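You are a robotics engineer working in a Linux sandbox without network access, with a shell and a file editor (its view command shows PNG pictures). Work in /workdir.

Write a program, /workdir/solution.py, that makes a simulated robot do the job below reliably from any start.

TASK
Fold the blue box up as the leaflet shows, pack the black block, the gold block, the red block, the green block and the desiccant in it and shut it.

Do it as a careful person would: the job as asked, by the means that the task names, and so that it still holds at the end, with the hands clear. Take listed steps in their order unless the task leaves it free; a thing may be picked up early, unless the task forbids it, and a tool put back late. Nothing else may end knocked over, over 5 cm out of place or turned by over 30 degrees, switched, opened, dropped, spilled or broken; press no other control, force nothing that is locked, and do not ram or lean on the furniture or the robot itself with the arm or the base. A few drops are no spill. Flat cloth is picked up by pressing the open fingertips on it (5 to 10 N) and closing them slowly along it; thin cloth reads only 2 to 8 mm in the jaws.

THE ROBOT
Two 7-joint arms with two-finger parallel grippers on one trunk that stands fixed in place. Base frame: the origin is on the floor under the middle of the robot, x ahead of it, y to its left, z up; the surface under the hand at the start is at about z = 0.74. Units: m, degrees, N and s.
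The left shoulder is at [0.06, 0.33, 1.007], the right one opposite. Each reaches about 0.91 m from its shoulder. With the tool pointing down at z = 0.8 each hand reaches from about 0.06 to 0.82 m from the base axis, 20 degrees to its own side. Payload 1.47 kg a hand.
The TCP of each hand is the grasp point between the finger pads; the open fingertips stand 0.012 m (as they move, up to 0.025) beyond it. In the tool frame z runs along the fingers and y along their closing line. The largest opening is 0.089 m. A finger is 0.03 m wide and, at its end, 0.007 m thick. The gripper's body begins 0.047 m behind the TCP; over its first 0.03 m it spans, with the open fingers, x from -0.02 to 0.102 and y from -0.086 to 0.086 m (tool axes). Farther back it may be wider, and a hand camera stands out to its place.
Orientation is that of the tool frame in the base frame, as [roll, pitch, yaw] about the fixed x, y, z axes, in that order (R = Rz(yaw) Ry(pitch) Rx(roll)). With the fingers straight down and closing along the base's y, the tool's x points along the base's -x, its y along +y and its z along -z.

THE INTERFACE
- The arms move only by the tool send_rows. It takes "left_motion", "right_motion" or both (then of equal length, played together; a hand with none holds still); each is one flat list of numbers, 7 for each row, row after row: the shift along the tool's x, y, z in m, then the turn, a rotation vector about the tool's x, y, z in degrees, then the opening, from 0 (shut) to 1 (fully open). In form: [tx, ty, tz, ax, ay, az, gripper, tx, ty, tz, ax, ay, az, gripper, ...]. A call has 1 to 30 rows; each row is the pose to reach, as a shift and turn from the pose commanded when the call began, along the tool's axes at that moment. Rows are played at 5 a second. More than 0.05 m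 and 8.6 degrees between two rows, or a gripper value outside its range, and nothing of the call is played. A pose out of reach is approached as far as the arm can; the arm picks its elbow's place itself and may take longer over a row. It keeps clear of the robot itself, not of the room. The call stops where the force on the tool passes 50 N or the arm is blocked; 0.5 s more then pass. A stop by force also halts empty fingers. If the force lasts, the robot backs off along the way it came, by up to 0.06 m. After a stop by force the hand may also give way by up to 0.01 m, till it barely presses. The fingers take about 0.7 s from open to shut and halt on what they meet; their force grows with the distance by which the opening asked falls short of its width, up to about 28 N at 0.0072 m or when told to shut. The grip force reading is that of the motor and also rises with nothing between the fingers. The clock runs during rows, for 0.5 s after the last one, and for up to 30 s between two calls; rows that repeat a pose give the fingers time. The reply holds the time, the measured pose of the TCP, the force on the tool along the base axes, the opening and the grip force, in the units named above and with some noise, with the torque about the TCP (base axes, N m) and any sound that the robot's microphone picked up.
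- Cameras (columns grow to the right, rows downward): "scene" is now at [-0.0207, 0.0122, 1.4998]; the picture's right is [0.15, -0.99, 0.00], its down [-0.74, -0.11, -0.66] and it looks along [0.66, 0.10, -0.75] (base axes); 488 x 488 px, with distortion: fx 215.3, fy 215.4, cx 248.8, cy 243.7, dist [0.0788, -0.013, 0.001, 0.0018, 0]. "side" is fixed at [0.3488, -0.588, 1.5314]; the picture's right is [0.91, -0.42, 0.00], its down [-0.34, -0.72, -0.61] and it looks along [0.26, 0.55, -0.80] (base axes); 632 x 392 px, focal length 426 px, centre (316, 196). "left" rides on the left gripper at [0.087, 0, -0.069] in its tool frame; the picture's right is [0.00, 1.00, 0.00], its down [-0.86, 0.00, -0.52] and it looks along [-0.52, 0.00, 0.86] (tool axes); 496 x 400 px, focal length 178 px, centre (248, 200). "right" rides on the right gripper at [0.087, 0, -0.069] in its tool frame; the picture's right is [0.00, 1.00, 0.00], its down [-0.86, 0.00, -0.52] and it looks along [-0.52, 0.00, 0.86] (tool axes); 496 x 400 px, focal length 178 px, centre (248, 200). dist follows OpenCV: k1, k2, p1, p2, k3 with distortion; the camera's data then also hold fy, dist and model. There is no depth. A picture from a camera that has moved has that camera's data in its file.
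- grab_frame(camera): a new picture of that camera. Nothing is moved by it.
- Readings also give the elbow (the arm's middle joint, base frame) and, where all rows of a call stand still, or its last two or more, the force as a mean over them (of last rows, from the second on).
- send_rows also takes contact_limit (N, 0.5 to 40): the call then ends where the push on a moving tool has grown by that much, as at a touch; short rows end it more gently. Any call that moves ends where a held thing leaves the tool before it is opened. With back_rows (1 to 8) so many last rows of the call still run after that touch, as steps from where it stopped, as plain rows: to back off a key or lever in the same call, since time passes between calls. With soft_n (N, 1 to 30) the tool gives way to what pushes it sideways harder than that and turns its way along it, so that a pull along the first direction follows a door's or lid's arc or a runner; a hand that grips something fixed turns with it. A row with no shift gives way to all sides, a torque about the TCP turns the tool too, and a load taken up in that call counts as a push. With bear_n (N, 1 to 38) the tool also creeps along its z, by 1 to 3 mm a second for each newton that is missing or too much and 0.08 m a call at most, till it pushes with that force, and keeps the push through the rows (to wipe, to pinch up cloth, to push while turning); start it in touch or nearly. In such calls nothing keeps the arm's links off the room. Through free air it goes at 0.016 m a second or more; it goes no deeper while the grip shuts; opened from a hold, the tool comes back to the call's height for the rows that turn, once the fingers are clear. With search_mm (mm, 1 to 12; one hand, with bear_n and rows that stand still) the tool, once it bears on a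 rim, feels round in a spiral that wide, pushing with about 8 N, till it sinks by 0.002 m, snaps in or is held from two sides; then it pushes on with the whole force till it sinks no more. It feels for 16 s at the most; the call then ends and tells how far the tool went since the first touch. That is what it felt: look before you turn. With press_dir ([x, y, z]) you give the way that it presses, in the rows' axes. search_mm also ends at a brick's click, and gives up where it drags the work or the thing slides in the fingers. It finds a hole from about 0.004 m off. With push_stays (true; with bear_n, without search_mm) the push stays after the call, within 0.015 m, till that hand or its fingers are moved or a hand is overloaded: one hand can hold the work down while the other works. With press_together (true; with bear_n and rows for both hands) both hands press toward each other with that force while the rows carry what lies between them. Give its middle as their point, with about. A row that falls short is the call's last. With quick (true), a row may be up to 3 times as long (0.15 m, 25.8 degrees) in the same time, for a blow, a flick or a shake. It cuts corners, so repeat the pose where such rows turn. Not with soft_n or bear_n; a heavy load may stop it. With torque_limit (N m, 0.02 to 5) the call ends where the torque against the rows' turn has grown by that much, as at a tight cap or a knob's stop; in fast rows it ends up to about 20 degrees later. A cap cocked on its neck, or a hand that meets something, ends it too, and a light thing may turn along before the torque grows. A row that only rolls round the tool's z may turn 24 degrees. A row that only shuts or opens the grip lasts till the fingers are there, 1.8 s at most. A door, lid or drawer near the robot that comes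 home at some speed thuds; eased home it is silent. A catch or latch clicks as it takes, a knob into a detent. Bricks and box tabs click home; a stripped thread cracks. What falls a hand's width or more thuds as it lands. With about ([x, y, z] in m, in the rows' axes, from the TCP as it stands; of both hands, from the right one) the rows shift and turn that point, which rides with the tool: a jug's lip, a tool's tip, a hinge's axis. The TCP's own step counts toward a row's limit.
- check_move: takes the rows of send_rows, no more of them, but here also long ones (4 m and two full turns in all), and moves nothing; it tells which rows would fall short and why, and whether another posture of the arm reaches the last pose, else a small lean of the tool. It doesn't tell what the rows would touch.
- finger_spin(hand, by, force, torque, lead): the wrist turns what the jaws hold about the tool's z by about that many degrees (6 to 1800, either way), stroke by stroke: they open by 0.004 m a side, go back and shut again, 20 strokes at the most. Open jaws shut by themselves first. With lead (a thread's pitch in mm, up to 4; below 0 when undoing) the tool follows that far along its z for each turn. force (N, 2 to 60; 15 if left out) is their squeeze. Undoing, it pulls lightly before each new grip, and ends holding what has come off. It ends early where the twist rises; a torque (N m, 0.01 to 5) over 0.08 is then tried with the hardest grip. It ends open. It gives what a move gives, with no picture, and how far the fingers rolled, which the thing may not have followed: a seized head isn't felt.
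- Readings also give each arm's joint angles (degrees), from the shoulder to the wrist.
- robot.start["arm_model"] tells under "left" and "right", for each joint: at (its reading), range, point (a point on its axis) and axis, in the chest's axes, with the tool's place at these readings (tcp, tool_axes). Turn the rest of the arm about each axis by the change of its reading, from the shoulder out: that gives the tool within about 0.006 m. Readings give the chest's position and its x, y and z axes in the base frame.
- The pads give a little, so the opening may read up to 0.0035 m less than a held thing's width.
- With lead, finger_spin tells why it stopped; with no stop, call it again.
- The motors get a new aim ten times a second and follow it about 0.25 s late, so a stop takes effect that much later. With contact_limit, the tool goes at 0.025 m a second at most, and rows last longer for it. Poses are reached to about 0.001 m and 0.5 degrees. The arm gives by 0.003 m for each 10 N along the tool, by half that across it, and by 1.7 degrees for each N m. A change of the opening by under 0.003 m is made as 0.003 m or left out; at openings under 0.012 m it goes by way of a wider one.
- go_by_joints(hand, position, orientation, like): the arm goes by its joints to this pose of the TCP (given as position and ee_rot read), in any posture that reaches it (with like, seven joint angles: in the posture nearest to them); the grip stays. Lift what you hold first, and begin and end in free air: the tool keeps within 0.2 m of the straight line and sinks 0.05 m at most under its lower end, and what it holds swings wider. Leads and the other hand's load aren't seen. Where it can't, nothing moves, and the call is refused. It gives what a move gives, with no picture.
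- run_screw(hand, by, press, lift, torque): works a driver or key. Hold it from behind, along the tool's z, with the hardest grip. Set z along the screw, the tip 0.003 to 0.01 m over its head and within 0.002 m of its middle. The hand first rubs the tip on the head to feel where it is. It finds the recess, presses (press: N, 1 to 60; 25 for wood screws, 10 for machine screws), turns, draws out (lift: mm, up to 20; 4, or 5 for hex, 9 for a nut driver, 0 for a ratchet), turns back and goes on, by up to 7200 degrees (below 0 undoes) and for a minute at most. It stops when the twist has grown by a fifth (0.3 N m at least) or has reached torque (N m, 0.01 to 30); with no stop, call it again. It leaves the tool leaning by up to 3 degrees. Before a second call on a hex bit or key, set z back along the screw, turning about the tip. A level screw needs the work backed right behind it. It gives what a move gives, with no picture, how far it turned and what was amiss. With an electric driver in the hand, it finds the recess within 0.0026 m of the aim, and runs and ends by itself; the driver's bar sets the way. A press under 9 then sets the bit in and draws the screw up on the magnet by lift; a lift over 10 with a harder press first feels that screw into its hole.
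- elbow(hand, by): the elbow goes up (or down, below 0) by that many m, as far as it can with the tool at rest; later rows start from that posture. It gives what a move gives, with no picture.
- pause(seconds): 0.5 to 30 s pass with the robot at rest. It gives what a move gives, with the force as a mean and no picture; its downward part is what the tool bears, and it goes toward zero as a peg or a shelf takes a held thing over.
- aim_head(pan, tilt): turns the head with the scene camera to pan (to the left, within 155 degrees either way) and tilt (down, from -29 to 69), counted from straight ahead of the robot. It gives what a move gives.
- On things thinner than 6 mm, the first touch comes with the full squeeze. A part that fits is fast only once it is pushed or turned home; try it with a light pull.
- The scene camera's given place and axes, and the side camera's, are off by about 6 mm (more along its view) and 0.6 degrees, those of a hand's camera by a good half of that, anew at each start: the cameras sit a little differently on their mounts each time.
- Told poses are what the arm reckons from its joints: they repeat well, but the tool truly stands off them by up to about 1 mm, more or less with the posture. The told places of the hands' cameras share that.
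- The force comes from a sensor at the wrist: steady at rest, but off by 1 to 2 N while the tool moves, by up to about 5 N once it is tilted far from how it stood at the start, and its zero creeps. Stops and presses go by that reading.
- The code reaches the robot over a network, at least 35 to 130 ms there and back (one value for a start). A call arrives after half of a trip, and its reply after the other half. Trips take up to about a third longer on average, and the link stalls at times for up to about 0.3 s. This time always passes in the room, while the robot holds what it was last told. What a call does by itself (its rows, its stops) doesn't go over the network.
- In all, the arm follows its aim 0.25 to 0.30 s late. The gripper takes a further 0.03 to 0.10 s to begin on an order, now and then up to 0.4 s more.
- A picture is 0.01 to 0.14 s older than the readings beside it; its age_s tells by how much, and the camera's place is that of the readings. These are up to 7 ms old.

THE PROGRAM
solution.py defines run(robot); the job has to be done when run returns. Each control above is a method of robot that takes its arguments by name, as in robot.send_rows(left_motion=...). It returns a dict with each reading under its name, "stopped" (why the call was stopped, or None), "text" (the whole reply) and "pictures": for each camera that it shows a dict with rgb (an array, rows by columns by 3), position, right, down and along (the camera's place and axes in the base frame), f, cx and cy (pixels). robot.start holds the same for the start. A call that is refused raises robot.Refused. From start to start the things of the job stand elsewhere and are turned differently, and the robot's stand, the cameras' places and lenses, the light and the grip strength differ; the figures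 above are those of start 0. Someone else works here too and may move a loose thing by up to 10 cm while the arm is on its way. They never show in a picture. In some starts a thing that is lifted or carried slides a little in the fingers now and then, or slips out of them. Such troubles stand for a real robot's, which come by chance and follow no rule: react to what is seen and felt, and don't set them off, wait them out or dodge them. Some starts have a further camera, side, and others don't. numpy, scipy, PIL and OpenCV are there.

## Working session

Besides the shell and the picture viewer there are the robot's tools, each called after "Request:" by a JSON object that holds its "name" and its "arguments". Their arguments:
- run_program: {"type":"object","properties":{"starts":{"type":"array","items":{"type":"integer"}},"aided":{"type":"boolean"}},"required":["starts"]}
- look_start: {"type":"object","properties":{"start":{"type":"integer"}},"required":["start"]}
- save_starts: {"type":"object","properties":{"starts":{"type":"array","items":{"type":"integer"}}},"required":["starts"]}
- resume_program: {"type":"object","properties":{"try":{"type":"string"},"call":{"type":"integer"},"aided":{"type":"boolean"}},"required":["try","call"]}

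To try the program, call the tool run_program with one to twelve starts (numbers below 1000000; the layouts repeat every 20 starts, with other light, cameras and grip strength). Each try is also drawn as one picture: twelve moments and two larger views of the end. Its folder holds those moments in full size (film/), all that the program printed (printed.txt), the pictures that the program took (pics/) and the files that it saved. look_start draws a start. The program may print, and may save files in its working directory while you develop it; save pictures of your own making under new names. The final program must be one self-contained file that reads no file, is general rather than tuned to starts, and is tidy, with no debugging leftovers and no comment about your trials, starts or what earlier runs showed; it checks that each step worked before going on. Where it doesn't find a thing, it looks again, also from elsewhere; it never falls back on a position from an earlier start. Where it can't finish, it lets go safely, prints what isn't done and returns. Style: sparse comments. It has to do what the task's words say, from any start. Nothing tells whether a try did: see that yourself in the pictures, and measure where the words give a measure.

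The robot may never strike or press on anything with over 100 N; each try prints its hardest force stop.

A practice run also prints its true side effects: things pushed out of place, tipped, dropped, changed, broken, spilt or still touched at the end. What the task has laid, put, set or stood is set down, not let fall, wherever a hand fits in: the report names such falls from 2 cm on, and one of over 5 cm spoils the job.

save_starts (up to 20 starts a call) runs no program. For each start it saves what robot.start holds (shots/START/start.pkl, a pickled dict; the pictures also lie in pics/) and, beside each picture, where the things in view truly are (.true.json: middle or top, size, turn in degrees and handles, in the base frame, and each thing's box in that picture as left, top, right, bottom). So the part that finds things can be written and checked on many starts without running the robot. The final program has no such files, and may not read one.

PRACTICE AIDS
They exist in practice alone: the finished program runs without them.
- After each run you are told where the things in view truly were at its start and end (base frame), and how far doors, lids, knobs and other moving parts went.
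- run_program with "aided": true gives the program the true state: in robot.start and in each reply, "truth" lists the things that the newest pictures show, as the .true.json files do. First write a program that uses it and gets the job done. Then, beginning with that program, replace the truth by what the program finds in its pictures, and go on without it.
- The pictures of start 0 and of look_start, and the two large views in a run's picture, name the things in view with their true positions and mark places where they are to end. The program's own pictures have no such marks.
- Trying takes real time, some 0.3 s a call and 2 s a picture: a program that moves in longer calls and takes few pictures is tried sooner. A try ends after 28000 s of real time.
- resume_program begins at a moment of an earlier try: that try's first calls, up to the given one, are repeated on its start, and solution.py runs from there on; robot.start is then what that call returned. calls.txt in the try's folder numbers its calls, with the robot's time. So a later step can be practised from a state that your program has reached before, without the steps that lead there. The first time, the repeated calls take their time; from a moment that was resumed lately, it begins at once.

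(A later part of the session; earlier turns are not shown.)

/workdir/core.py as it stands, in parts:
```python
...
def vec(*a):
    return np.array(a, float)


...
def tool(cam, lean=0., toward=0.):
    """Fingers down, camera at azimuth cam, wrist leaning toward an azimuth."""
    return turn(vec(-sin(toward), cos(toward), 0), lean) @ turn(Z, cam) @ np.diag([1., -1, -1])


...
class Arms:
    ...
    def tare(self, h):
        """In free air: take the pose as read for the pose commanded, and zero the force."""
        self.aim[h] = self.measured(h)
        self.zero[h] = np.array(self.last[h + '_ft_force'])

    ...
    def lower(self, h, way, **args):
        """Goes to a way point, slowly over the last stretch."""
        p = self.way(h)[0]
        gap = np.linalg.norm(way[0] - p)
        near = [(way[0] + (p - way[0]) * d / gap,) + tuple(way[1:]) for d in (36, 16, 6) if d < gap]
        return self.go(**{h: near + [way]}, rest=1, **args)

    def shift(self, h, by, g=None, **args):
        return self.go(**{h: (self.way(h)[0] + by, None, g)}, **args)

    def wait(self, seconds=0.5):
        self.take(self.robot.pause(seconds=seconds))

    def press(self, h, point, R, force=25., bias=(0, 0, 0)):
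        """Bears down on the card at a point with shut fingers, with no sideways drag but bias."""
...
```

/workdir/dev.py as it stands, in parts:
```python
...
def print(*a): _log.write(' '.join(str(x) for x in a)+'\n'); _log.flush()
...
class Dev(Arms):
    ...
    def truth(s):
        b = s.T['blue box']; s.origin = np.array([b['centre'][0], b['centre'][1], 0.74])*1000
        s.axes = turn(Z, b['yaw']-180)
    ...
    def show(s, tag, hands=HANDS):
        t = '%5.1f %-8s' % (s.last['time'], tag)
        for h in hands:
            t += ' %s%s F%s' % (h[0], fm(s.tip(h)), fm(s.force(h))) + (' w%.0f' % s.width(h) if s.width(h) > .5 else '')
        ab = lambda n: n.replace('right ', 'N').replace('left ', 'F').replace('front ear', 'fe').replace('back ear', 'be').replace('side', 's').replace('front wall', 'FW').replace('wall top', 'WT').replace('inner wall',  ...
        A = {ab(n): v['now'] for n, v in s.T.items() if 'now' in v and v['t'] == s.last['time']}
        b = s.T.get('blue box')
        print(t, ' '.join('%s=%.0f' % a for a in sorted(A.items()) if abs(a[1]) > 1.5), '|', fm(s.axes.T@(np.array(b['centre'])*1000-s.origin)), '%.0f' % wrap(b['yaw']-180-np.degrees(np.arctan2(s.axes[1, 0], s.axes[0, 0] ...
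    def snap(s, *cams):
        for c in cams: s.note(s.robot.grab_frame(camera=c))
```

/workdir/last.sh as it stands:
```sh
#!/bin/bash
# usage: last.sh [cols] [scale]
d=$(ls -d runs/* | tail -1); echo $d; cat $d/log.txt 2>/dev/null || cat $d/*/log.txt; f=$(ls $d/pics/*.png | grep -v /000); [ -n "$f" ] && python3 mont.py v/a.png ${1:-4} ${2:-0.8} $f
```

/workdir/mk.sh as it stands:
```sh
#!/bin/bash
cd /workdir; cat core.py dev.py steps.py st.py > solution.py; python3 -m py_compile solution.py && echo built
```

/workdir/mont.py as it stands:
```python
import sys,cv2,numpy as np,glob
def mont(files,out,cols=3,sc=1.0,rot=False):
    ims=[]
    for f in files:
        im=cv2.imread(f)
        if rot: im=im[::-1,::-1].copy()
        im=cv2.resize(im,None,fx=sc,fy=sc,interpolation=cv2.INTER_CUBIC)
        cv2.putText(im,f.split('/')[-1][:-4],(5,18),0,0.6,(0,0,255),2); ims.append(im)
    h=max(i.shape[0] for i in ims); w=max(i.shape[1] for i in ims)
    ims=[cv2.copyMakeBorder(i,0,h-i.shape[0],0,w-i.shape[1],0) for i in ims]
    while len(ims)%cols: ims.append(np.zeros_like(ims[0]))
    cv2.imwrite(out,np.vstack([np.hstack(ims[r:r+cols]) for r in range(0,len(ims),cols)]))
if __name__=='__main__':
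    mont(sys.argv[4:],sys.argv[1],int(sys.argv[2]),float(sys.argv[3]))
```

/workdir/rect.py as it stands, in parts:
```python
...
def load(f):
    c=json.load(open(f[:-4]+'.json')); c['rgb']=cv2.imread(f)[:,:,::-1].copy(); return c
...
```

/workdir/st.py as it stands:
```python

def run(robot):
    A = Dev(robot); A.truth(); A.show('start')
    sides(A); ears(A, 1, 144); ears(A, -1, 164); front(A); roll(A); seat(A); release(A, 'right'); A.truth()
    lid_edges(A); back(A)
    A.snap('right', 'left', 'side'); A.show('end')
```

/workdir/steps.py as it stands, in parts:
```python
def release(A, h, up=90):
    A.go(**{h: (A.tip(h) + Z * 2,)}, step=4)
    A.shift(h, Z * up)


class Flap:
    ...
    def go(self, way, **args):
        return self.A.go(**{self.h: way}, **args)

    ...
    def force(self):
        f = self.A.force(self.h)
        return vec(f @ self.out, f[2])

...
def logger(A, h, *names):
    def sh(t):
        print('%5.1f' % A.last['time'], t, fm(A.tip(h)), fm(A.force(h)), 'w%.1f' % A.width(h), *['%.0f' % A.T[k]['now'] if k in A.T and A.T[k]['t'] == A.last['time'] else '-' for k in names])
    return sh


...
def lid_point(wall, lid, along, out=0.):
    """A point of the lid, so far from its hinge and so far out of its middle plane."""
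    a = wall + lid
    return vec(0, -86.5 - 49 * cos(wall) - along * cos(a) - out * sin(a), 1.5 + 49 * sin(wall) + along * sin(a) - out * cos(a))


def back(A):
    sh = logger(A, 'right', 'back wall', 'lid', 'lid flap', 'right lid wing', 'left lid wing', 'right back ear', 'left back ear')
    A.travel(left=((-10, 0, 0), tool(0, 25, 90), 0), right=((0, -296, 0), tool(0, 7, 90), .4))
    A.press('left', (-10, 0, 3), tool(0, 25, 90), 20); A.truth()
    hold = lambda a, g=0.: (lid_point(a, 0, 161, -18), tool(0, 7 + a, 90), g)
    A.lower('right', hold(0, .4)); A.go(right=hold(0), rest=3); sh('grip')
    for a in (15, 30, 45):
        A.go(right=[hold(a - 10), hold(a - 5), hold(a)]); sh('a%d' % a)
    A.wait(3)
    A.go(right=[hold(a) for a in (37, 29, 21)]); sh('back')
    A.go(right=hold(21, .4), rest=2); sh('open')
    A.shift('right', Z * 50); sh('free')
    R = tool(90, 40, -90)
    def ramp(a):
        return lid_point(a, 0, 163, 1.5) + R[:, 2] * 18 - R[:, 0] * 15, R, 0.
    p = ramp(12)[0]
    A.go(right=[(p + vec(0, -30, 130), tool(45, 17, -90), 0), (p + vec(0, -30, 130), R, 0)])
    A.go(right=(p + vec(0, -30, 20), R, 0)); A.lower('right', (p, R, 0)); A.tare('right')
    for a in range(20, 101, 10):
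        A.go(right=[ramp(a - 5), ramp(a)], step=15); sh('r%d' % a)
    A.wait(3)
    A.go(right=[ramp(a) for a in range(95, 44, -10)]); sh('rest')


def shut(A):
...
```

```bash
cd /workdir; ls runs | tail -3; ls runs/038*; tail -30 runs/038*/log.txt; tail -40 runs/038*/calls.txt | cut -c1-150
```

```text
036_start12
037_start12
038_start12
calls.txt
film
film.png
log.txt
pics
printed.txt
rec.pkl
solution.py
378.6 over     r[32 -229 23] F[1.6 0.5 4.5] w31 Fbe=92 Fw=142 Nbe=92 Ns=90 Nw=88 | [4.2 -2.7 2.0] -3  
385.0 back     r[67 -230 33] F[-0.0 0.1 0.2] w31 Fbe=92 Fw=82 Nbe=92 Ns=90 Nw=88 | [4.2 -2.7 2.0] -3  
390.3 done     l[-45 -195 101] F[0.1 0.0 -0.3] r[69 -230 102] F[-0.1 0.1 0.0] w31 Fbe=92 Fw=82 Nbe=92 Ns=90 Nw=88 | [4.2 -2.7 2.0] -3  
405.1 press    l[3.2 -183 4.2] F[-6.1 7.3 33] r[-0.4 -324 131] F[-0.2 0.2 0.1] w44 Fbe=92 Fw=82 Nbe=92 Ns=90 Nw=88 | [3.5 -3.6 2.0] 0  
  floor -0.0 [49 0.4] [-0.1 2.9]
  edge [39 0.3] [14.1 2.3]
  lift 1:14,-2.2[0.1] 7:14,1.8[6.7] 15:14,3.5[14.9] 25:15,3.2[24.1]
  edge [41 1.9] [17.3 1.8]
  lift 8:17,0.6[8.2] 17:15,2.1[17.4] 25:16,2.9[25.7] 34:14,3.4[35.6] 47:7,2.8[52.6] 54:4,2.7[63.1]
432.4 over     r[0.2 -249 11.1] F[0.1 -0.6 4.3] w32 Fbe=92 Fw=82 Nbe=92 Ns=90 Nw=88 flap=172 | [0.0 0.0 2.0] 0  
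438.9 back     r[0.0 -290 34] F[-0.1 0.2 0.0] w32 Fbe=92 Fw=82 Nbe=92 Nw=88 flap=100 | [0.0 0.0 2.0] 0  
444.0 done     l[0.2 -180 96] F[0.2 0.0 -0.1] r[1.1 -291 103] F[-0.1 -0.1 -0.2] w32 Fbe=92 Fw=82 Nbe=92 Nw=88 flap=100 | [0.1 -1.0 2.0] 0  
460.8 grip [0.3 -296 20] [0.3 -0.4 2.5] w3.3 - -0 97 - - - -
462.0 a15 [-0.3 -284 73] [0.7 1.1 -1.1] w2.7 - 7 95 - - - -
463.2 a30 [-0.6 -259 121] [0.1 1.6 -2.1] w3.3 - 12 94 - - - -
464.4 a45 [-0.6 -221 163] [-0.6 1.3 -2.9] w3.3 - 11 94 - - - -
469.2 back [0.4 -275 94] [3.0 -0.9 0.0] w3.3 - 2 97 - - - -
471.0 open [0.4 -276 94] [-0.1 -0.2 0.1] w36.0 - - 97 - - 92 -
472.8 free [0.2 -275 143] [-0.1 -0.3 0.2] w36.0 - - - - - 92 92
480.8 r20 [-1.0 -286 49] [-0.3 -0.0 0.5] w0.0 - -2 123 - - - -
482.2 r30 [-0.2 -271 83] [-0.2 1.0 0.0] w0.0 - - 106 - - 92 -
483.7 r40 [-0.1 -250 114] [0.2 1.0 0.1] w0.0 - - 100 - - 92 -
485.1 r50 [-0.2 -224 140] [0.3 1.0 -0.3] w0.0 - - 100 - - 92 -
486.6 r60 [-0.3 -194 161] [-0.0 1.2 -0.2] w0.0 - - - - - 92 92
488.2 r70 [-0.6 -161 177] [-0.3 1.0 0.1] w0.0 - - - - - 92 92
489.6 r80 [-0.4 -125 187] [-0.2 1.0 -0.1] w0.0 - - - - - 92 92
491.1 r90 [-0.1 -88 190] [-0.2 1.1 0.3] w0.0 - - - - - 92 92
492.5 r100 [-0.3 -51 188] [-0.1 0.8 -0.1] w0.0 - - - - - 92 92
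498.9 rest [0.2 -238 127] [-0.2 1.1 -0.1] w0.0 - - 100 - - 92 -
498.9 end      l[-7.3 0.4 4.3] F[-2.1 1.0 21] r[0.2 -238 127] F[-0.2 1.1 -0.1] FW=89 Ffe=90 Fs=90 IW=85 Nbe=92 Nfe=90 Ns=90 WT=94 flap=100 | [2.0 0.2 1.0] 1  
265 437.1 s pause
266 438.9 s send_rows
267 440.7 s send_rows
268 442.7 s send_rows
269 444.0 s send_rows
270 447.4 s send_rows
271 449.4 s send_rows
272 450.7 s send_rows
273 451.7 s send_rows
274 452.7 s send_rows
275 453.7 s send_rows
276 454.7 s send_rows
277 455.7 s send_rows
278 456.7 s send_rows
279 458.8 s send_rows
280 460.8 s send_rows
281 462.0 s send_rows
282 463.2 s send_rows
283 464.4 s send_rows
284 468.0 s pause
285 469.2 s send_rows
286 471.0 s send_rows
287 472.8 s send_rows
288 476.4 s send_rows
289 478.0 s send_rows
290 479.6 s send_rows
291 480.8 s send_rows
292 482.2 s send_rows
293 483.7 s send_rows
294 485.1 s send_rows
295 486.6 s send_rows
296 488.2 s send_rows
297 489.6 s send_rows
298 491.1 s send_rows
299 492.5 s send_rows
300 496.1 s pause
301 498.9 s send_rows
302 499.0 s grab_frame
303 499.1 s grab_frame
304 499.2 s grab_frame
```

View /workdir/runs/038_start12/film.png

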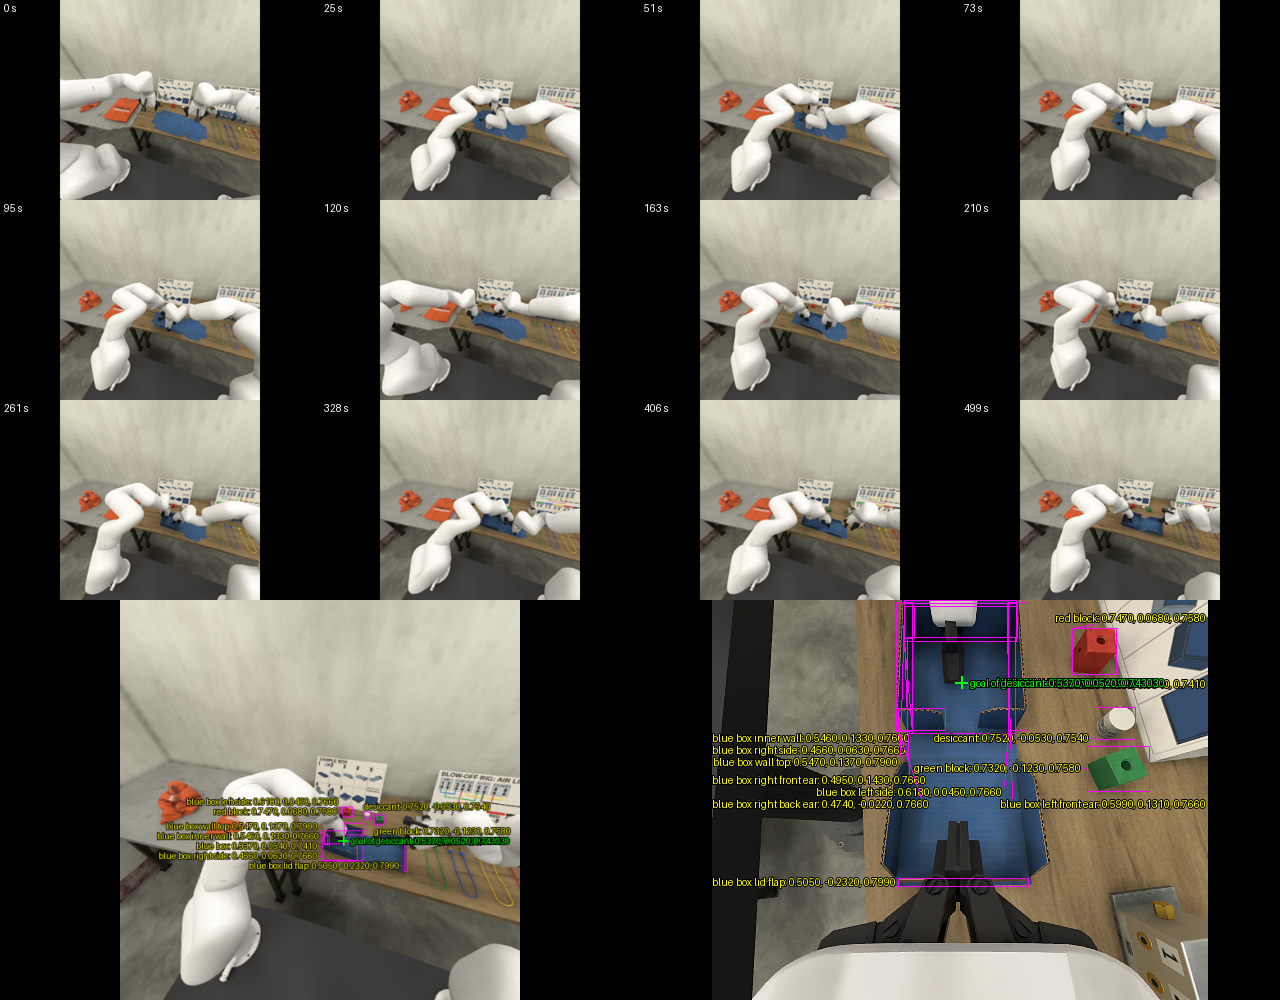

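```bash
cd /workdir; python3 - <<'E'
import pickle
f=open('runs/038_start12/rec.pkl','rb')
while True:
    try:o=pickle.load(f)
    except EOFError:break
    if o['time']>458:
        print(o['time'],[(t['name'].replace('blue box ',''),t.get('now')) for t in o.get('truth') or [] if 'now' in t], [ (t['centre'],t.get('tilt')) for t in o.get('truth') or [] if t['name']=='blue box'])
E
cat runs/038*/printed.txt | tail -20; ls runs/038*/pics runs/038*/film
```

```text
458.8 [('lid flap', 100.4), ('inner wall', 85.3), ('right side', 89.7), ('front wall', 89.4), ('wall top', 93.8), ('right front ear', 89.6), ('lid', -0.1), ('left side', 89.7), ('left front ear', 89.6)] [([0.536, 0.054, 0.741], 0)]
460.8 [('lid flap', 97.2), ('inner wall', 85.3), ('right side', 89.7), ('front wall', 89.4), ('wall top', 93.8), ('right front ear', 89.6), ('lid', -0.1), ('left side', 89.7), ('left front ear', 89.6)] [([0.536, 0.054, 0.741], 0)]
462.0 [('lid flap', 95.4), ('inner wall', 85.3), ('right side', 89.7), ('front wall', 89.4), ('wall top', 93.8), ('right front ear', 89.6), ('lid', 7.2), ('left side', 89.7), ('left front ear', 89.6)] [([0.536, 0.054, 0.741], 0)]
463.2 [('lid flap', 94.4), ('inner wall', 85.3), ('right side', 89.7), ('front wall', 89.4), ('wall top', 93.8), ('right front ear', 89.6), ('lid', 11.6), ('left side', 89.7), ('left front ear', 89.6)] [([0.536, 0.054, 0.741], 0)]
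464.4 [('lid flap', 94.3), ('inner wall', 85.3), ('right side', 89.7), ('front wall', 89.4), ('wall top', 93.8), ('right front ear', 89.6), ('lid', 10.9), ('left side', 89.7), ('left front ear', 89.6)] [([0.536, 0.053, 0.741], 0)]
468.0 [('lid flap', 94.3), ('inner wall', 85.3), ('right side', 89.7), ('front wall', 89.4), ('wall top', 93.8), ('right front ear', 89.6), ('lid', 10.9), ('left side', 89.7), ('left front ear', 89.6)] [([0.536, 0.053, 0.741], 0)]
469.2 [('lid flap', 96.6), ('inner wall', 85.3), ('right side', 89.7), ('front wall', 89.4), ('wall top', 93.8), ('right front ear', 89.6), ('lid', 2.5), ('left side', 89.7), ('left front ear', 89.6)] [([0.536, 0.054, 0.741], 0)]
471.0 [('lid flap', 96.6), ('inner wall', 85.3), ('right side', 89.7), ('front wall', 89.4), ('wall top', 93.8), ('right front ear', 89.6), ('left side', 89.7), ('left front ear', 89.6), ('right back ear', 91.7)] [([0.536, 0.054, 0.741], 0)]
472.8 [('inner wall', 85.3), ('right side', 89.7), ('front wall', 89.4), ('wall top', 93.8), ('right front ear', 89.6), ('left side', 89.7), ('left front ear', 89.6), ('right back ear', 91.7), ('left back ear', 92.4)] [([0.536, 0.054, 0.741], 0)]
476.4 [('inner wall', 85.3), ('right side', 89.7), ('front wall', 89.4), ('wall top', 93.8), ('right front ear', 89.6), ('left side', 89.7), ('left front ear', 89.6), ('right back ear', 91.7), ('left back ear', 92.4)] [([0.536, 0.054, 0.741], 0)]
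478.0 [('lid flap', 96.6), ('inner wall', 85.3), ('right side', 89.7), ('front wall', 89.4), ('wall top', 93.8), ('right front ear', 89.6), ('left side', 89.7), ('left front ear', 89.6), ('right back ear', 91.7)] [([0.536, 0.054, 0.741], 0)]
479.6 [('lid flap', 131.4), ('inner wall', 85.3), ('right side', 89.7), ('front wall', 89.4), ('wall top', 93.8), ('right front ear', 89.6), ('left side', 89.7), ('left front ear', 89.6), ('lid', -3.9)] [([0.537, 0.054, 0.741], 0)]
480.8 [('lid flap', 123.4), ('inner wall', 85.3), ('right side', 89.7), ('front wall', 89.4), ('wall top', 93.8), ('right front ear', 89.6), ('left side', 89.7), ('left front ear', 89.6), ('lid', -1.7)] [([0.537, 0.054, 0.741], 0)]
482.2 [('lid flap', 105.8), ('inner wall', 85.3), ('right side', 89.7), ('front wall', 89.4), ('wall top', 93.8), ('right front ear', 89.6), ('left side', 89.7), ('left front ear', 89.6), ('right back ear', 91.7)] [([0.537, 0.054, 0.741], 0)]
483.7 [('inner wall', 85.3), ('right side', 89.7), ('lid flap', 100.5), ('front wall', 89.4), ('wall top', 93.8), ('right front ear', 89.6), ('left side', 89.7), ('left front ear', 89.6), ('right back ear', 91.7)] [([0.537, 0.054, 0.741], 0)]
485.1 [('inner wall', 85.3), ('right side', 89.7), ('front wall', 89.4), ('wall top', 93.8), ('right front ear', 89.6), ('left side', 89.7), ('left front ear', 89.6), ('right back ear', 91.7), ('lid flap', 100.5)] [([0.537, 0.054, 0.741], 0)]
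486.6 [('inner wall', 85.3), ('right side', 89.7), ('front wall', 89.4), ('wall top', 93.8), ('right front ear', 89.6), ('left side', 89.7), ('left front ear', 89.6), ('right back ear', 91.7), ('left back ear', 92.4)] [([0.537, 0.054, 0.741], 0)]
488.2 [('inner wall', 85.4), ('right side', 89.7), ('front wall', 89.4), ('wall top', 93.8), ('right front ear', 89.6), ('left side', 89.7), ('left front ear', 89.6), ('right back ear', 91.7), ('left back ear', 92.4)] [([0.537, 0.054, 0.741], 0)]
489.6 [('inner wall', 85.4), ('right side', 89.7), ('front wall', 89.4), ('wall top', 93.8), ('right front ear', 89.6), ('left side', 89.7), ('left front ear', 89.6), ('right back ear', 91.7), ('left back ear', 92.4)] [([0.537, 0.054, 0.741], 0)]
491.1 [('inner wall', 85.4), ('right side', 89.7), ('front wall', 89.4), ('wall top', 93.8), ('right front ear', 89.6), ('left side', 89.7), ('left front ear', 89.6), ('right back ear', 91.7), ('left back ear', 92.4)] [([0.537, 0.054, 0.741], 0)]
492.5 [('inner wall', 85.4), ('right side', 89.6), ('front wall', 89.4), ('wall top', 93.8), ('right front ear', 89.6), ('left side', 89.7), ('left front ear', 89.6), ('right back ear', 91.7), ('left back ear', 92.4)] [([0.537, 0.054, 0.741], 0)]
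496.1 [('inner wall', 85.4), ('right side', 89.6), ('front wall', 89.4), ('wall top', 93.8), ('right front ear', 89.6), ('left side', 89.7), ('left front ear', 89.6), ('right back ear', 91.7), ('left back ear', 92.4)] [([0.537, 0.054, 0.741], 0)]
498.9 [('inner wall', 85.4), ('right side', 89.6), ('front wall', 89.4), ('wall top', 93.8), ('right front ear', 89.6), ('left side', 89.7), ('lid flap', 100.5), ('left front ear', 89.6), ('right back ear', 91.7)] [([0.537, 0.054, 0.741], 0)]
runs/038_start12/film:
00_0s.png
01_25s.png
02_51s.png
03_73s.png
04_95s.png
05_120s.png
06_163s.png
07_210s.png
08_261s.png
09_328s.png
10_406s.png
11_499s.png

runs/038_start12/pics:
000_left.json
000_left.png
000_right.json
000_right.png
000_scene.json
000_scene.png
000_side.json
000_side.png
346_right.json
346_right.png
347_left.json
347_left.png
348_side.json
348_side.png
```

```bash
cd /workdir; python3 - <<'E'
s=open('steps.py').read()
s=s.replace("""    p = ramp(12)[0]
""","""    p = ramp(8)[0]; p[2] = 14
""").replace("""    A.go(right=(p + vec(0, -30, 20), R, 0)); A.lower('right', (p, R, 0)); A.tare('right')
""","""    A.lower('right', (p + vec(0, -30, 0), R, 0)); A.lower('right', (p, R, 0)); A.tare('right')
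""")
open('steps.py','w').write(s)
open('st.py','w').write('''
def run(robot):
    A = Dev(robot); A.grip['left'] = 0; A.snap('side', 'scene'); A.truth(); A.show('start')
    back(A); A.snap('side'); A.show('mid'); shut(A)
    A.snap('right', 'left', 'side'); A.show('end')
''')
E
./mk.sh
```

```text
built
```

Request:
{"name": "resume_program", "arguments": {"try": "038_start12", "call": 269, "aided": true}}

```text
start 12: the program ran to its end; ended at 517 s after 47 calls; force stops 0; side effects: sb box is still touched; picture: runs/039_start12/film.png
truly, at the start (base frame, m): blue box middle [0.525, 0.058, 0.741], turned 175.0 degrees; black block middle [0.732, 0.325, 0.758], turned 167.0 degrees; blue box inside top [0.525, 0.057, 0.743], turned 175.0 degrees; gold block middle [0.73, 0.235, 0.758], turned -101.0 degrees; red block middle [0.747, 0.068, 0.758], turned -102.0 degrees; green block middle [0.732, -0.123, 0.758], turned 12.0 degrees; desiccant middle [0.752, -0.053, 0.754], turned -65.0 degrees; blue box right lid wing middle [0.41, -0.153, 0.741], turned to 0.0 degrees (shut 90.0, open 0.0); blue box lid middle [0.506, -0.158, 0.741], turned to 0.0 degrees (shut 90.0, open 0.0); blue box right back ear middle [0.409, -0.043, 0.741], turned to 0.0 degrees (shut 90.0, open 0.0); blue box back wall middle [0.515, -0.053, 0.741], turned to -0.0 degrees (shut 90.0, open 0.0); blue box lid flap middle [0.497, -0.259, 0.741], turned to 0.0 degrees (shut 90.0, open 0.0); blue box left lid wing middle [0.601, -0.17, 0.741], turned to 0.0 degrees (shut 90.0, open 0.0); blue box right front ear middle [0.429, 0.18, 0.741], turned to -0.0 degrees (shut 90.0, open 0.0); blue box left back ear middle [0.621, -0.061, 0.741], turned to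 0.0 degrees (shut 90.0, open 0.0); blue box right side middle [0.419, 0.068, 0.741], turned to 0.0 degrees (shut 90.0, open 0.0)
truly, at the end (base frame, m): blue box middle [0.539, 0.061, 0.741], turned 175.0 degrees; black block middle [0.732, 0.325, 0.758], turned 167.0 degrees; blue box inside top [0.539, 0.059, 0.743], turned 175.0 degrees; gold block middle [0.73, 0.235, 0.758], turned -101.0 degrees; red block middle [0.747, 0.068, 0.758], turned -102.0 degrees; green block middle [0.732, -0.123, 0.758], turned 12.0 degrees; desiccant middle [0.752, -0.053, 0.754], turned -65.0 degrees; blue box right side middle [0.458, 0.069, 0.766], turned to 89.7 degrees (shut 90.0, open 0.0); blue box inner wall middle [0.546, 0.14, 0.766], turned to 85.0 degrees (shut 90.0, open 0.0); blue box front wall middle [0.547, 0.148, 0.766], turned to 89.4 degrees (shut 90.0, open 0.0); blue box wall top middle [0.547, 0.144, 0.79], turned to 94.1 degrees (shut 90.0, open 0.0); blue box left side middle [0.62, 0.053, 0.766], turned to 89.7 degrees (shut 90.0, open 0.0); blue box right back ear middle [0.477, -0.016, 0.766], turned to 92.1 degrees (shut 90.0, open 0.0); blue box left back ear middle [0.585, -0.025, 0.766], turned to 92.8 degrees (shut 90.0, open 0.0); blue box back wall middle [0.529, -0.045, 0.756], turned to 37.2 degrees (shut 90.0, open 0.0); blue box lid middle [0.522, -0.117, 0.833], turned to 12.4 degrees (shut 90.0, open 0.0)
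truly, parts that move: blue box right lid wing turns from 90 (shut) to 0 (open) degrees: 0 at the start, -0.1 to 152.7 on the way, 88.4 at the end; blue box lid turns from 90 (shut) to 0 (open) degrees: 0 at the start, -1.4 to 31.7 on the way, 12.4 at the end; blue box right back ear turns from 90 (shut) to 0 (open) degrees: 0 at the start, -39 to 161.3 on the way, 92.1 at the end; blue box back wall turns from 90 (shut) to 0 (open) degrees: -0 at the start, -0.2 to 90.6 on the way, 37.2 at the end; blue box lid flap turns from 90 (shut) to 0 (open) degrees: 0 at the start, 0 to 172 on the way, 88.8 at the end; blue box left lid wing turns from 90 (shut) to 0 (open) degrees: 0 at the start, 0 to 143.2 on the way, 82.4 at the end; blue box right front ear turns from 90 (shut) to 0 (open) degrees: -0 at the start, -39.1 to 145 on the way, 89.6 at the end; blue box left back ear turns from 90 (shut) to 0 (open) degrees: 0 at the start, -41 to 162.3 on the way, 92.8 at the end
```

```bash
cd /workdir; ./last.sh 4 0.7
```

```text
runs/039_start12
444.0 start    l[0.0 -179 96] F[-0.2 -0.1 0.0] r[1.0 -290 103] F[0.1 -0.3 -0.2] w32 Fbe=92 Fw=82 Nbe=92 Nw=88 flap=100 | [0.0 0.0 2.0] 0  
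457.9 grip [-0.4 -296 19.8] [-0.3 -0.2 4.0] w2.7 - -0 97 - - - -
459.1 a15 [-1.6 -284 73] [-2.5 0.8 -0.7] w2.7 - 7 95 - - - -
460.3 a30 [-1.3 -258 122] [-1.5 2.4 -2.4] w2.7 - 11 94 - - - -
461.5 a45 [-1.3 -222 162] [-0.9 2.7 -3.9] w2.7 - 10 94 - - - -
466.4 back [0.3 -275 95] [0.9 2.5 -0.7] w3.3 - 2 96 - - - -
468.2 open [-0.4 -275 94] [-0.0 0.1 0.2] w36.0 - - 96 - - 92 -
469.3 free [-1.4 -276 144] [-0.3 0.3 0.4] w36.0 - - - - - 92 92
478.6 r20 [0.5 -286 49] [-0.2 -0.2 -0.3] w0.0 - 2 96 - - - -
480.0 r30 [0.1 -270 83] [0.2 -0.3 -0.4] w0.0 - 5 96 - - - -
482.2 r40 [-0.5 -250 113] [-0.1 -0.0 -0.4] w0.0 - 8 96 - - - -
483.6 r50 [-0.3 -223 139] [-0.5 -1.0 -0.1] w0.0 - 10 96 - - - -
485.0 r60 [-0.7 -194 160] [-0.4 -0.2 -0.7] w0.0 - 11 96 - - - -
486.4 r70 [-0.4 -160 176] [-0.0 -0.6 -0.5] w0.0 - 10 96 - - - -
487.9 r80 [-1.1 -124 186] [-0.3 -0.6 0.0] w0.0 - 10 96 - - - -
489.3 r90 [-1.0 -87 189] [-0.3 -0.6 -0.1] w0.0 - 9 96 - - - -
490.7 r100 [-1.1 -51 186] [0.1 -1.2 0.1] w0.0 91 18 96 - - - -
497.1 rest [-0.6 -237 126] [-0.0 0.2 -0.1] w0.0 - 5 96 - - - -
497.1 mid      l[-10.4 0.7 4.2] F[-0.6 0.3 18.7] r[-0.6 -237 126] F[-0.0 0.2 -0.1] FW=89 Ffe=90 Fs=90 IW=85 Nfe=90 Ns=90 WT=94 flap=96 lid=5 | [0.0 0.0 1.0] 0  
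498.0 start [-0.1 -232 124] [-0.3 -0.2 0.1] w0.0 - 5 96 - - - - 90 90
499.4 a60 [-0.7 -194 154] [0.1 0.2 -0.3] w0.0 - 6 96 - - - - 90 90
500.9 a75 [-0.4 -147 173] [0.0 -0.2 -0.1] w0.0 - 8 96 - - - - 90 90
502.3 a90 [-1.0 -99 180] [-0.1 -0.7 0.0] w0.0 - 10 96 - - - - 90 90
503.7 a105 [-0.7 -63 176] [-0.4 -0.6 0.0] w0.0 91 15 96 - - - - 90 90
505.1 a120 [-0.7 -31 166] [0.3 -2.4 1.0] w0.0 91 29 95 - - - - 90 90
   !! 506.5 ['right hand out of reach, approached as far as the arm can: row 4 (row 4: the arm would meet the other arm; short by 0.006 m and 2.0 degrees)']
506.5 a135 [4.8 -17.1 164] [-8.1 -27 24] w0.0 - 32 89 - - - - 90 90
511.1 held [5.1 -16.6 164] [-7.6 -26 24] w0.0 - 32 89 - - - - 90 90
512.7 free [-1.6 -7.9 209] [-0.2 0.2 -0.1] w0.0 - - - - - 92 93 90 90
516.3 later [-1.5 -8.4 209] [-0.1 0.1 0.0] w0.0 - - - - - 92 93 90 90
516.3 end      l[-9.0 6.1 4.3] F[1.0 6.3 17.9] r[-1.5 -8.4 209] F[-0.1 0.1 0.0] BW=37 FW=89 Fbe=93 Ffe=90 Fs=90 IW=85 Nbe=92 Nfe=90 Ns=90 WT=94 lid=12 | [3.1 7.4 1.0] 2  
```

```bash
cd /workdir; grep -n "497\.\|498\." runs/039*/calls.txt; cat > st.py <<'E'
def run(robot):
    A = Dev(robot); A.grip['left'] = 0; A.snap('side', 'scene'); A.truth(); A.show('start')
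    release(A, 'left', 80)
    R = tool(0, 50, 90)
    A.go(left=((0, 86, 90), R, 0)); A.press('left', (0, 86, 50), R, 22); A.show('press'); A.truth()
    sh = logger(A, 'right', 'back wall', 'lid', 'lid flap', 'right lid wing', 'left lid wing', 'right back ear', 'left back ear', 'right side', 'left side')
    def push(a):
        wall = min(a, 91)
        R = tool(90, np.interp(a, (100, 150), (40, 20)), -90)
        return lid_point(wall, a - wall, 130, 1.5) - R[:, 0] * 15, R, 0.
    A.go(right=[push(45)]); sh('start')
    for a in list(range(60, 151, 15)) + list(range(155, 186, 5)):
        A.go(right=[push(a - 7.5), push(a)] if a < 151 else push(a), step=15); sh('a%d' % a)
        if a == 135:
            A.shift('left', Z * 8); A.shift('left', vec(0, 40, 0)); A.shift('left', Z * -30); A.go(left=((0, 97, 20),)); A.show('moved')
        if a in (150, 165): A.snap('left', 'side'); A.show('snap')
        if np.linalg.norm(A.force('right')) > 15: break
    A.wait(4); sh('held'); A.snap('left', 'side'); A.show('snap')
    A.shift('right', Z * 60); sh('free'); A.wait(3); sh('later')
    A.snap('right', 'left', 'side'); A.show('end')
E
./mk.sh
```

```text
300:300 497.1 s send_rows
301:301 497.2 s grab_frame
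302:302 498.0 s send_rows
built
```

Request:
{"name": "resume_program", "arguments": {"try": "039_start12", "call": 300, "aided": true}}

```text
start 12: the program ran to its end; ended at 537 s after 35 calls; force stops 1, the hardest at 50 N; side effects: sb box lid is still touched; sb box front is still touched; picture: runs/040_start12/film.png
truly, at the start (base frame, m): blue box middle [0.525, 0.058, 0.741], turned 175.0 degrees; black block middle [0.732, 0.325, 0.758], turned 167.0 degrees; blue box inside top [0.525, 0.057, 0.743], turned 175.0 degrees; gold block middle [0.73, 0.235, 0.758], turned -101.0 degrees; red block middle [0.747, 0.068, 0.758], turned -102.0 degrees; green block middle [0.732, -0.123, 0.758], turned 12.0 degrees; desiccant middle [0.752, -0.053, 0.754], turned -65.0 degrees; blue box right lid wing middle [0.41, -0.153, 0.741], turned to 0.0 degrees (shut 90.0, open 0.0); blue box lid middle [0.506, -0.158, 0.741], turned to 0.0 degrees (shut 90.0, open 0.0); blue box right back ear middle [0.409, -0.043, 0.741], turned to 0.0 degrees (shut 90.0, open 0.0); blue box back wall middle [0.515, -0.053, 0.741], turned to -0.0 degrees (shut 90.0, open 0.0); blue box lid flap middle [0.497, -0.259, 0.741], turned to 0.0 degrees (shut 90.0, open 0.0); blue box left lid wing middle [0.601, -0.17, 0.741], turned to 0.0 degrees (shut 90.0, open 0.0); blue box right front ear middle [0.429, 0.18, 0.741], turned to -0.0 degrees (shut 90.0, open 0.0); blue box left back ear middle [0.621, -0.061, 0.741], turned to 0.0 degrees (shut 90.0, open 0.0); blue box right side middle [0.419, 0.068, 0.741], turned to 0.0 degrees (shut 90.0, open 0.0)
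truly, at the end (base frame, m): blue box middle [0.532, 0.043, 0.774], turned 173.0 degrees; black block middle [0.732, 0.325, 0.758], turned 167.0 degrees; blue box inside top [0.532, 0.042, 0.776], turned 173.0 degrees; gold block middle [0.73, 0.235, 0.758], turned -101.0 degrees; red block middle [0.747, 0.068, 0.758], turned -102.0 degrees; green block middle [0.732, -0.123, 0.758], turned 12.0 degrees; desiccant middle [0.752, -0.053, 0.754], turned -65.0 degrees; blue box wall top middle [0.543, 0.138, 0.788], turned to 85.8 degrees (shut 90.0, open 0.0); blue box front wall middle [0.542, 0.132, 0.764], turned to 89.4 degrees (shut 90.0, open 0.0); blue box inner wall middle [0.542, 0.125, 0.767], turned to 93.3 degrees (shut 90.0, open 0.0); blue box lid middle [0.532, 0.049, 0.898], turned to 32.7 degrees (shut 90.0, open 0.0); blue box lid flap middle [0.542, 0.125, 0.927], turned to 95.8 degrees (shut 90.0, open 0.0); blue box right lid wing middle [0.457, 0.071, 0.884], turned to 88.3 degrees (shut 90.0, open 0.0); blue box left lid wing middle [0.615, 0.052, 0.885], turned to 76.8 degrees (shut 90.0, open 0.0); blue box back wall middle [0.523, -0.027, 0.83], turned to 90.6 degrees (shut 90.0, open 0.0); blue box right side middle [0.452, 0.062, 0.797], turned to 89.6 degrees (shut 90.0, open 0.0)
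truly, parts that move: blue box right lid wing turns from 90 (shut) to 0 (open) degrees: 0 at the start, 0 to 88.4 on the way, 88.3 at the end; blue box lid turns from 90 (shut) to 0 (open) degrees: 0 at the start, -1.4 to 41.5 on the way, 32.7 at the end; blue box right back ear turns from 90 (shut) to 0 (open) degrees: 0 at the start, 0 to 118.8 on the way, 118.8 at the end; blue box back wall turns from 90 (shut) to 0 (open) degrees: -0 at the start, -0 to 91.6 on the way, 90.6 at the end; blue box lid flap turns from 90 (shut) to 0 (open) degrees: 0 at the start, 0 to 100.4 on the way, 95.8 at the end; blue box left lid wing turns from 90 (shut) to 0 (open) degrees: 0 at the start, 0 to 82.4 on the way, 76.8 at the end; blue box right front ear turns from 90 (shut) to 0 (open) degrees: -0 at the start, -0 to -0 on the way, -0 at the end; blue box left back ear turns from 90 (shut) to 0 (open) degrees: 0 at the start, 0 to 93.7 on the way, 92.8 at the end
```

```bash
cd /workdir; ./last.sh 4 0.7
```

```text
runs/040_start12
497.1 start    l[-10.3 0.3 4.5] F[-0.8 0.0 18.7] r[-0.8 -238 126] F[0.1 0.0 0.0] BW=41 Fbe=92 Fs=90 IW=85 Nbe=92 Ns=90 WT=94 flap=96 lid=5 | [0.0 0.0 1.0] 0  
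511.2 press    l[-2.6 83 23] F[-0.2 -0.6 -0.1] r[-0.5 -237 126] F[-0.0 -0.5 0.1] BW=43 Fs=90 Fw=82 IW=86 Ns=90 Nw=88 WT=94 flap=96 lid=5 | [-1.8 -10.3 1.0] 0  
512.1 start [0.8 -225 117] [0.2 0.1 -0.1] w0.0 42 5 96 88 82 - - 90 90
513.5 a60 [0.2 -188 146] [-0.0 -0.5 0.0] w0.0 56 6 96 88 82 - - 90 90
515.1 a75 [0.5 -144 164] [0.2 -0.1 0.2] w0.0 69 8 96 88 82 - - 90 90
516.5 a90 [0.8 -98 170] [0.2 -0.7 0.1] w0.0 83 10 96 88 82 - - 90 90
517.9 a105 [0.3 -65 166] [0.1 -1.1 0.5] w0.0 91 15 96 88 82 - - 90 90
519.3 a120 [1.2 -34 155] [-0.4 -1.0 0.8] w0.0 91 30 96 88 82 - - 90 90
520.7 a135 [2.9 -8.8 141] [-1.7 -6.4 9.6] w0.0 91 41 96 88 82 - - 90 90
   !! 523.6 ['stopped in row 1 (left hand): the force on the tool passed its limit at 50 N (the readings are from after the stop); the commanded pose is now the measured one']
524.6 moved    l[-0.3 99 18.3] F[-0.2 2.9 -2.4] r[1.9 -8.7 136] F[-0.1 -2.5 2.7] BW=91 Fbe=93 Fw=81 IW=86 Nbe=92 Nw=88 WT=93 flap=96 lid=41 | [1.5 4.2 13.0] 0 t7 
526.0 a150 [13.7 3.7 135] [-2.6 -24 34] w0.0 91 42 96 88 79 103 - - 89
526.0 snap     l[0.9 109 18.2] F[0.2 13.6 -2.7] r[13.7 3.7 135] F[-2.6 -24 34] BW=91 FW=90 Fs=89 Fw=78 IW=90 Nbe=105 Nw=88 WT=89 flap=96 lid=41 | [14.2 15.8 12.0] 7 t7 
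530.8 held [15.1 2.8 132] [0.4 -23 30] w0.0 92 41 96 88 76 119 - - -
530.8 snap     l[0.9 111 18.6] F[-0.1 15.3 -2.4] r[15.1 2.8 132] F[0.4 -23 30] BW=92 FW=90 Fw=76 IW=93 Nbe=119 Nw=88 WT=86 flap=96 lid=41 | [14.8 18.9 9.0] 8 t5 
532.8 free [0.6 13.1 170] [0.3 -0.7 0.5] w0.0 91 33 96 88 77 - - 90 -
536.4 later [0.6 13.0 170] [0.1 -0.5 0.5] w0.0 91 33 96 88 77 - - 90 -
536.4 end      l[-0.8 97 19.6] F[-0.4 -0.2 -0.1] r[0.6 13.0 170] F[0.1 -0.5 0.5] BW=91 FW=89 Fw=77 IW=93 Ns=90 Nw=88 WT=86 flap=96 lid=33 | [0.1 -1.0 34] 0 t22 
```

```bash
cd /workdir; ls v | head -50; ls runs/040*/pics; python3 - <<'E'
import cv2,glob
fs=sorted(glob.glob('runs/040_start12/pics/*left.png'))
print(fs)
E
python3 mont.py v/a.png 3 1.0 $(ls runs/040*/pics/*.png | grep -v /000 | grep -v scene | head -6)
```

```text
a.png
all.png
b.png
348_side.json
348_side.png
349_scene.json
349_scene.png
374_left.json
374_left.png
375_side.json
375_side.png
377_left.json
377_left.png
378_side.json
378_side.png
381_right.json
381_right.png
382_left.json
382_left.png
383_side.json
383_side.png
['runs/040_start12/pics/374_left.png', 'runs/040_start12/pics/377_left.png', 'runs/040_start12/pics/382_left.png']
```

View /workdir/v/a.png

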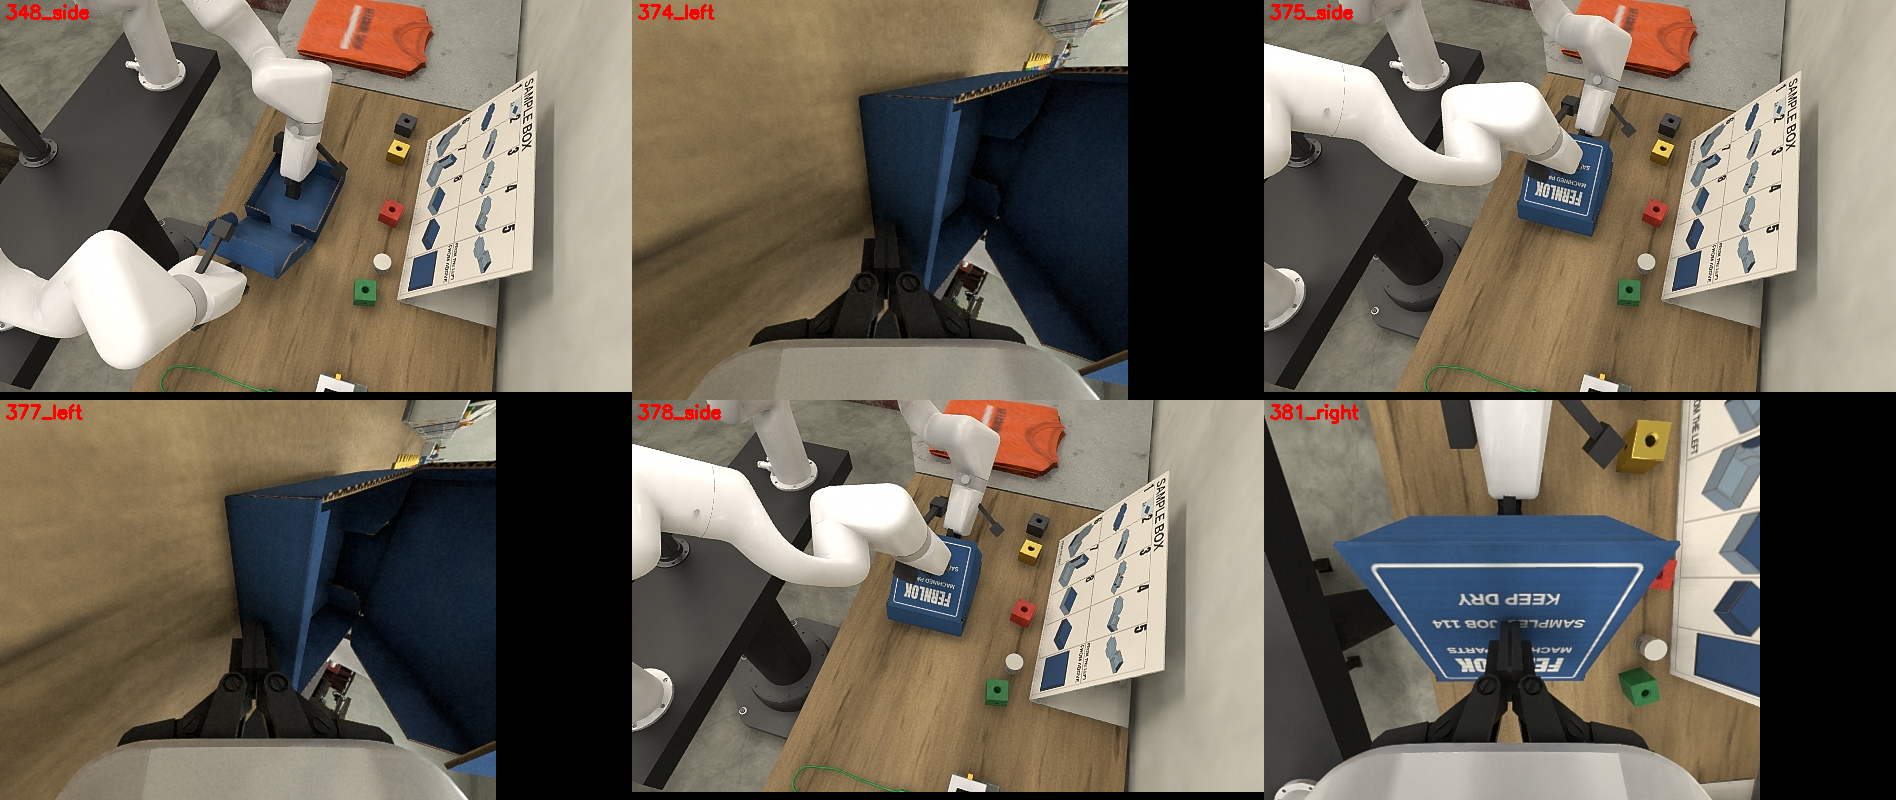

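```bash
cd /workdir; cat > st.py <<'E'
def run(robot):
    A = Dev(robot); A.snap('side', 'scene'); A.truth(); A.show('start')
    A.go(left=((-60, 200, 250), tool(0), 1), right=((0, -100, 250), tool(0), 1))
    A.go(right=((120, -20, 90), tool(0, 60, 180), 1)); A.snap('right')
    A.go(right=((140, 60, 60), tool(0, 65, 180), 1)); A.snap('right')
    A.go(right=((140, -30, 60), tool(0, 65, 180), 1)); A.snap('right')
E
./mk.sh
```

```text
built
```

Request:
{"name": "run_program", "arguments": {"starts": [12], "aided": true}}

```text
start 12: the program ran to its end; ended at 9 s after 9 calls; force stops 0; side effects: none; picture: runs/041_start12/film.png
truly, at the start (base frame, m): blue box middle [0.525, 0.058, 0.741], turned 175.0 degrees; black block middle [0.732, 0.325, 0.758], turned 167.0 degrees; blue box inside top [0.525, 0.057, 0.743], turned 175.0 degrees; gold block middle [0.73, 0.235, 0.758], turned -101.0 degrees; red block middle [0.747, 0.068, 0.758], turned -102.0 degrees; green block middle [0.732, -0.123, 0.758], turned 12.0 degrees; desiccant middle [0.752, -0.053, 0.754], turned -65.0 degrees; blue box right lid wing middle [0.41, -0.153, 0.741], turned to 0.0 degrees (shut 90.0, open 0.0); blue box lid middle [0.506, -0.158, 0.741], turned to 0.0 degrees (shut 90.0, open 0.0); blue box right back ear middle [0.409, -0.043, 0.741], turned to 0.0 degrees (shut 90.0, open 0.0); blue box back wall middle [0.515, -0.053, 0.741], turned to -0.0 degrees (shut 90.0, open 0.0); blue box lid flap middle [0.497, -0.259, 0.741], turned to 0.0 degrees (shut 90.0, open 0.0); blue box left lid wing middle [0.601, -0.17, 0.741], turned to 0.0 degrees (shut 90.0, open 0.0); blue box right front ear middle [0.429, 0.18, 0.741], turned to -0.0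 degrees (shut 90.0, open 0.0); blue box left back ear middle [0.621, -0.061, 0.741], turned to 0.0 degrees (shut 90.0, open 0.0); blue box right side middle [0.419, 0.068, 0.741], turned to 0.0 degrees (shut 90.0, open 0.0)
truly, at the end (base frame, m): blue box middle [0.525, 0.058, 0.741], turned 175.0 degrees; black block middle [0.732, 0.325, 0.758], turned 167.0 degrees; blue box inside top [0.525, 0.057, 0.743], turned 175.0 degrees; gold block middle [0.73, 0.235, 0.758], turned -101.0 degrees; red block middle [0.747, 0.068, 0.758], turned -102.0 degrees; green block middle [0.732, -0.123, 0.758], turned 12.0 degrees; desiccant middle [0.752, -0.053, 0.754], turned -65.0 degrees; blue box right back ear middle [0.409, -0.043, 0.741], turned to 0.0 degrees (shut 90.0, open 0.0); blue box right lid wing middle [0.41, -0.153, 0.741], turned to 0.0 degrees (shut 90.0, open 0.0); blue box back wall middle [0.515, -0.053, 0.741], turned to -0.0 degrees (shut 90.0, open 0.0); blue box right side middle [0.419, 0.068, 0.741], turned to 0.0 degrees (shut 90.0, open 0.0); blue box right front ear middle [0.429, 0.18, 0.741], turned to -0.0 degrees (shut 90.0, open 0.0); blue box lid middle [0.506, -0.158, 0.741], turned to 0.0 degrees (shut 90.0, open 0.0); blue box inner wall middle [0.539, 0.224, 0.741], turned to 0.0 degrees (shut 90.0, open 0.0); blue box wall top middle [0.537, 0.197, 0.741], turned to -0.0 degrees (shut 90.0, open 0.0); blue box front wall middle [0.535, 0.169, 0.741], turned to -0.0 degrees (shut 90.0, open 0.0)
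truly, parts that move: blue box right lid wing turns from 90 (shut) to 0 (open) degrees: 0 at the start, 0 to 0 on the way, 0 at the end; blue box lid turns from 90 (shut) to 0 (open) degrees: 0 at the start, 0 to 0 on the way, 0 at the end; blue box right back ear turns from 90 (shut) to 0 (open) degrees: 0 at the start, 0 to 0 on the way, 0 at the end; blue box back wall turns from 90 (shut) to 0 (open) degrees: -0 at the start, -0 to -0 on the way, -0 at the end; blue box lid flap turns from 90 (shut) to 0 (open) degrees: 0 at the start, 0 to 0 on the way, 0 at the end; blue box left lid wing turns from 90 (shut) to 0 (open) degrees: 0 at the start, 0 to 0 on the way, 0 at the end; blue box right front ear turns from 90 (shut) to 0 (open) degrees: -0 at the start, -0 to -0 on the way, -0 at the end; blue box left back ear turns from 90 (shut) to 0 (open) degrees: 0 at the start, 0 to 0 on the way, 0 at the end
```

```bash
cd /workdir; d=$(ls -d runs/* | tail -1); cat $d/log.txt; python3 mont.py v/a.png 2 2.0 $(ls $d/pics/*right.png | grep -v /000 | tail -2)
```

```text
  0.0 start    l[-132 153 276] F[0.0 0.0 0.0] w89 r[-61 -176 224] F[0.0 0.0 0.0] w89  | [0.0 0.0 1.0] 0  
   !! 5.4 ['right hand out of reach, approached as far as the arm can: row 10 (row 10: joint 7 at its end (1 is at the shoulder); short by 0.002 m and 3.0 degrees)']
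   !! 7.0 ['right hand out of reach, approached as far as the arm can: row 1 (row 1: joint 7 at its end (1 is at the shoulder); short by 0.022 m and 6.0 degrees)']
   !! 8.0 ['right hand out of reach, approached as far as the arm can: row 1 (row 1: joint 7 at its end (1 is at the shoulder); short by 0.028 m and 2.0 degrees)']
```

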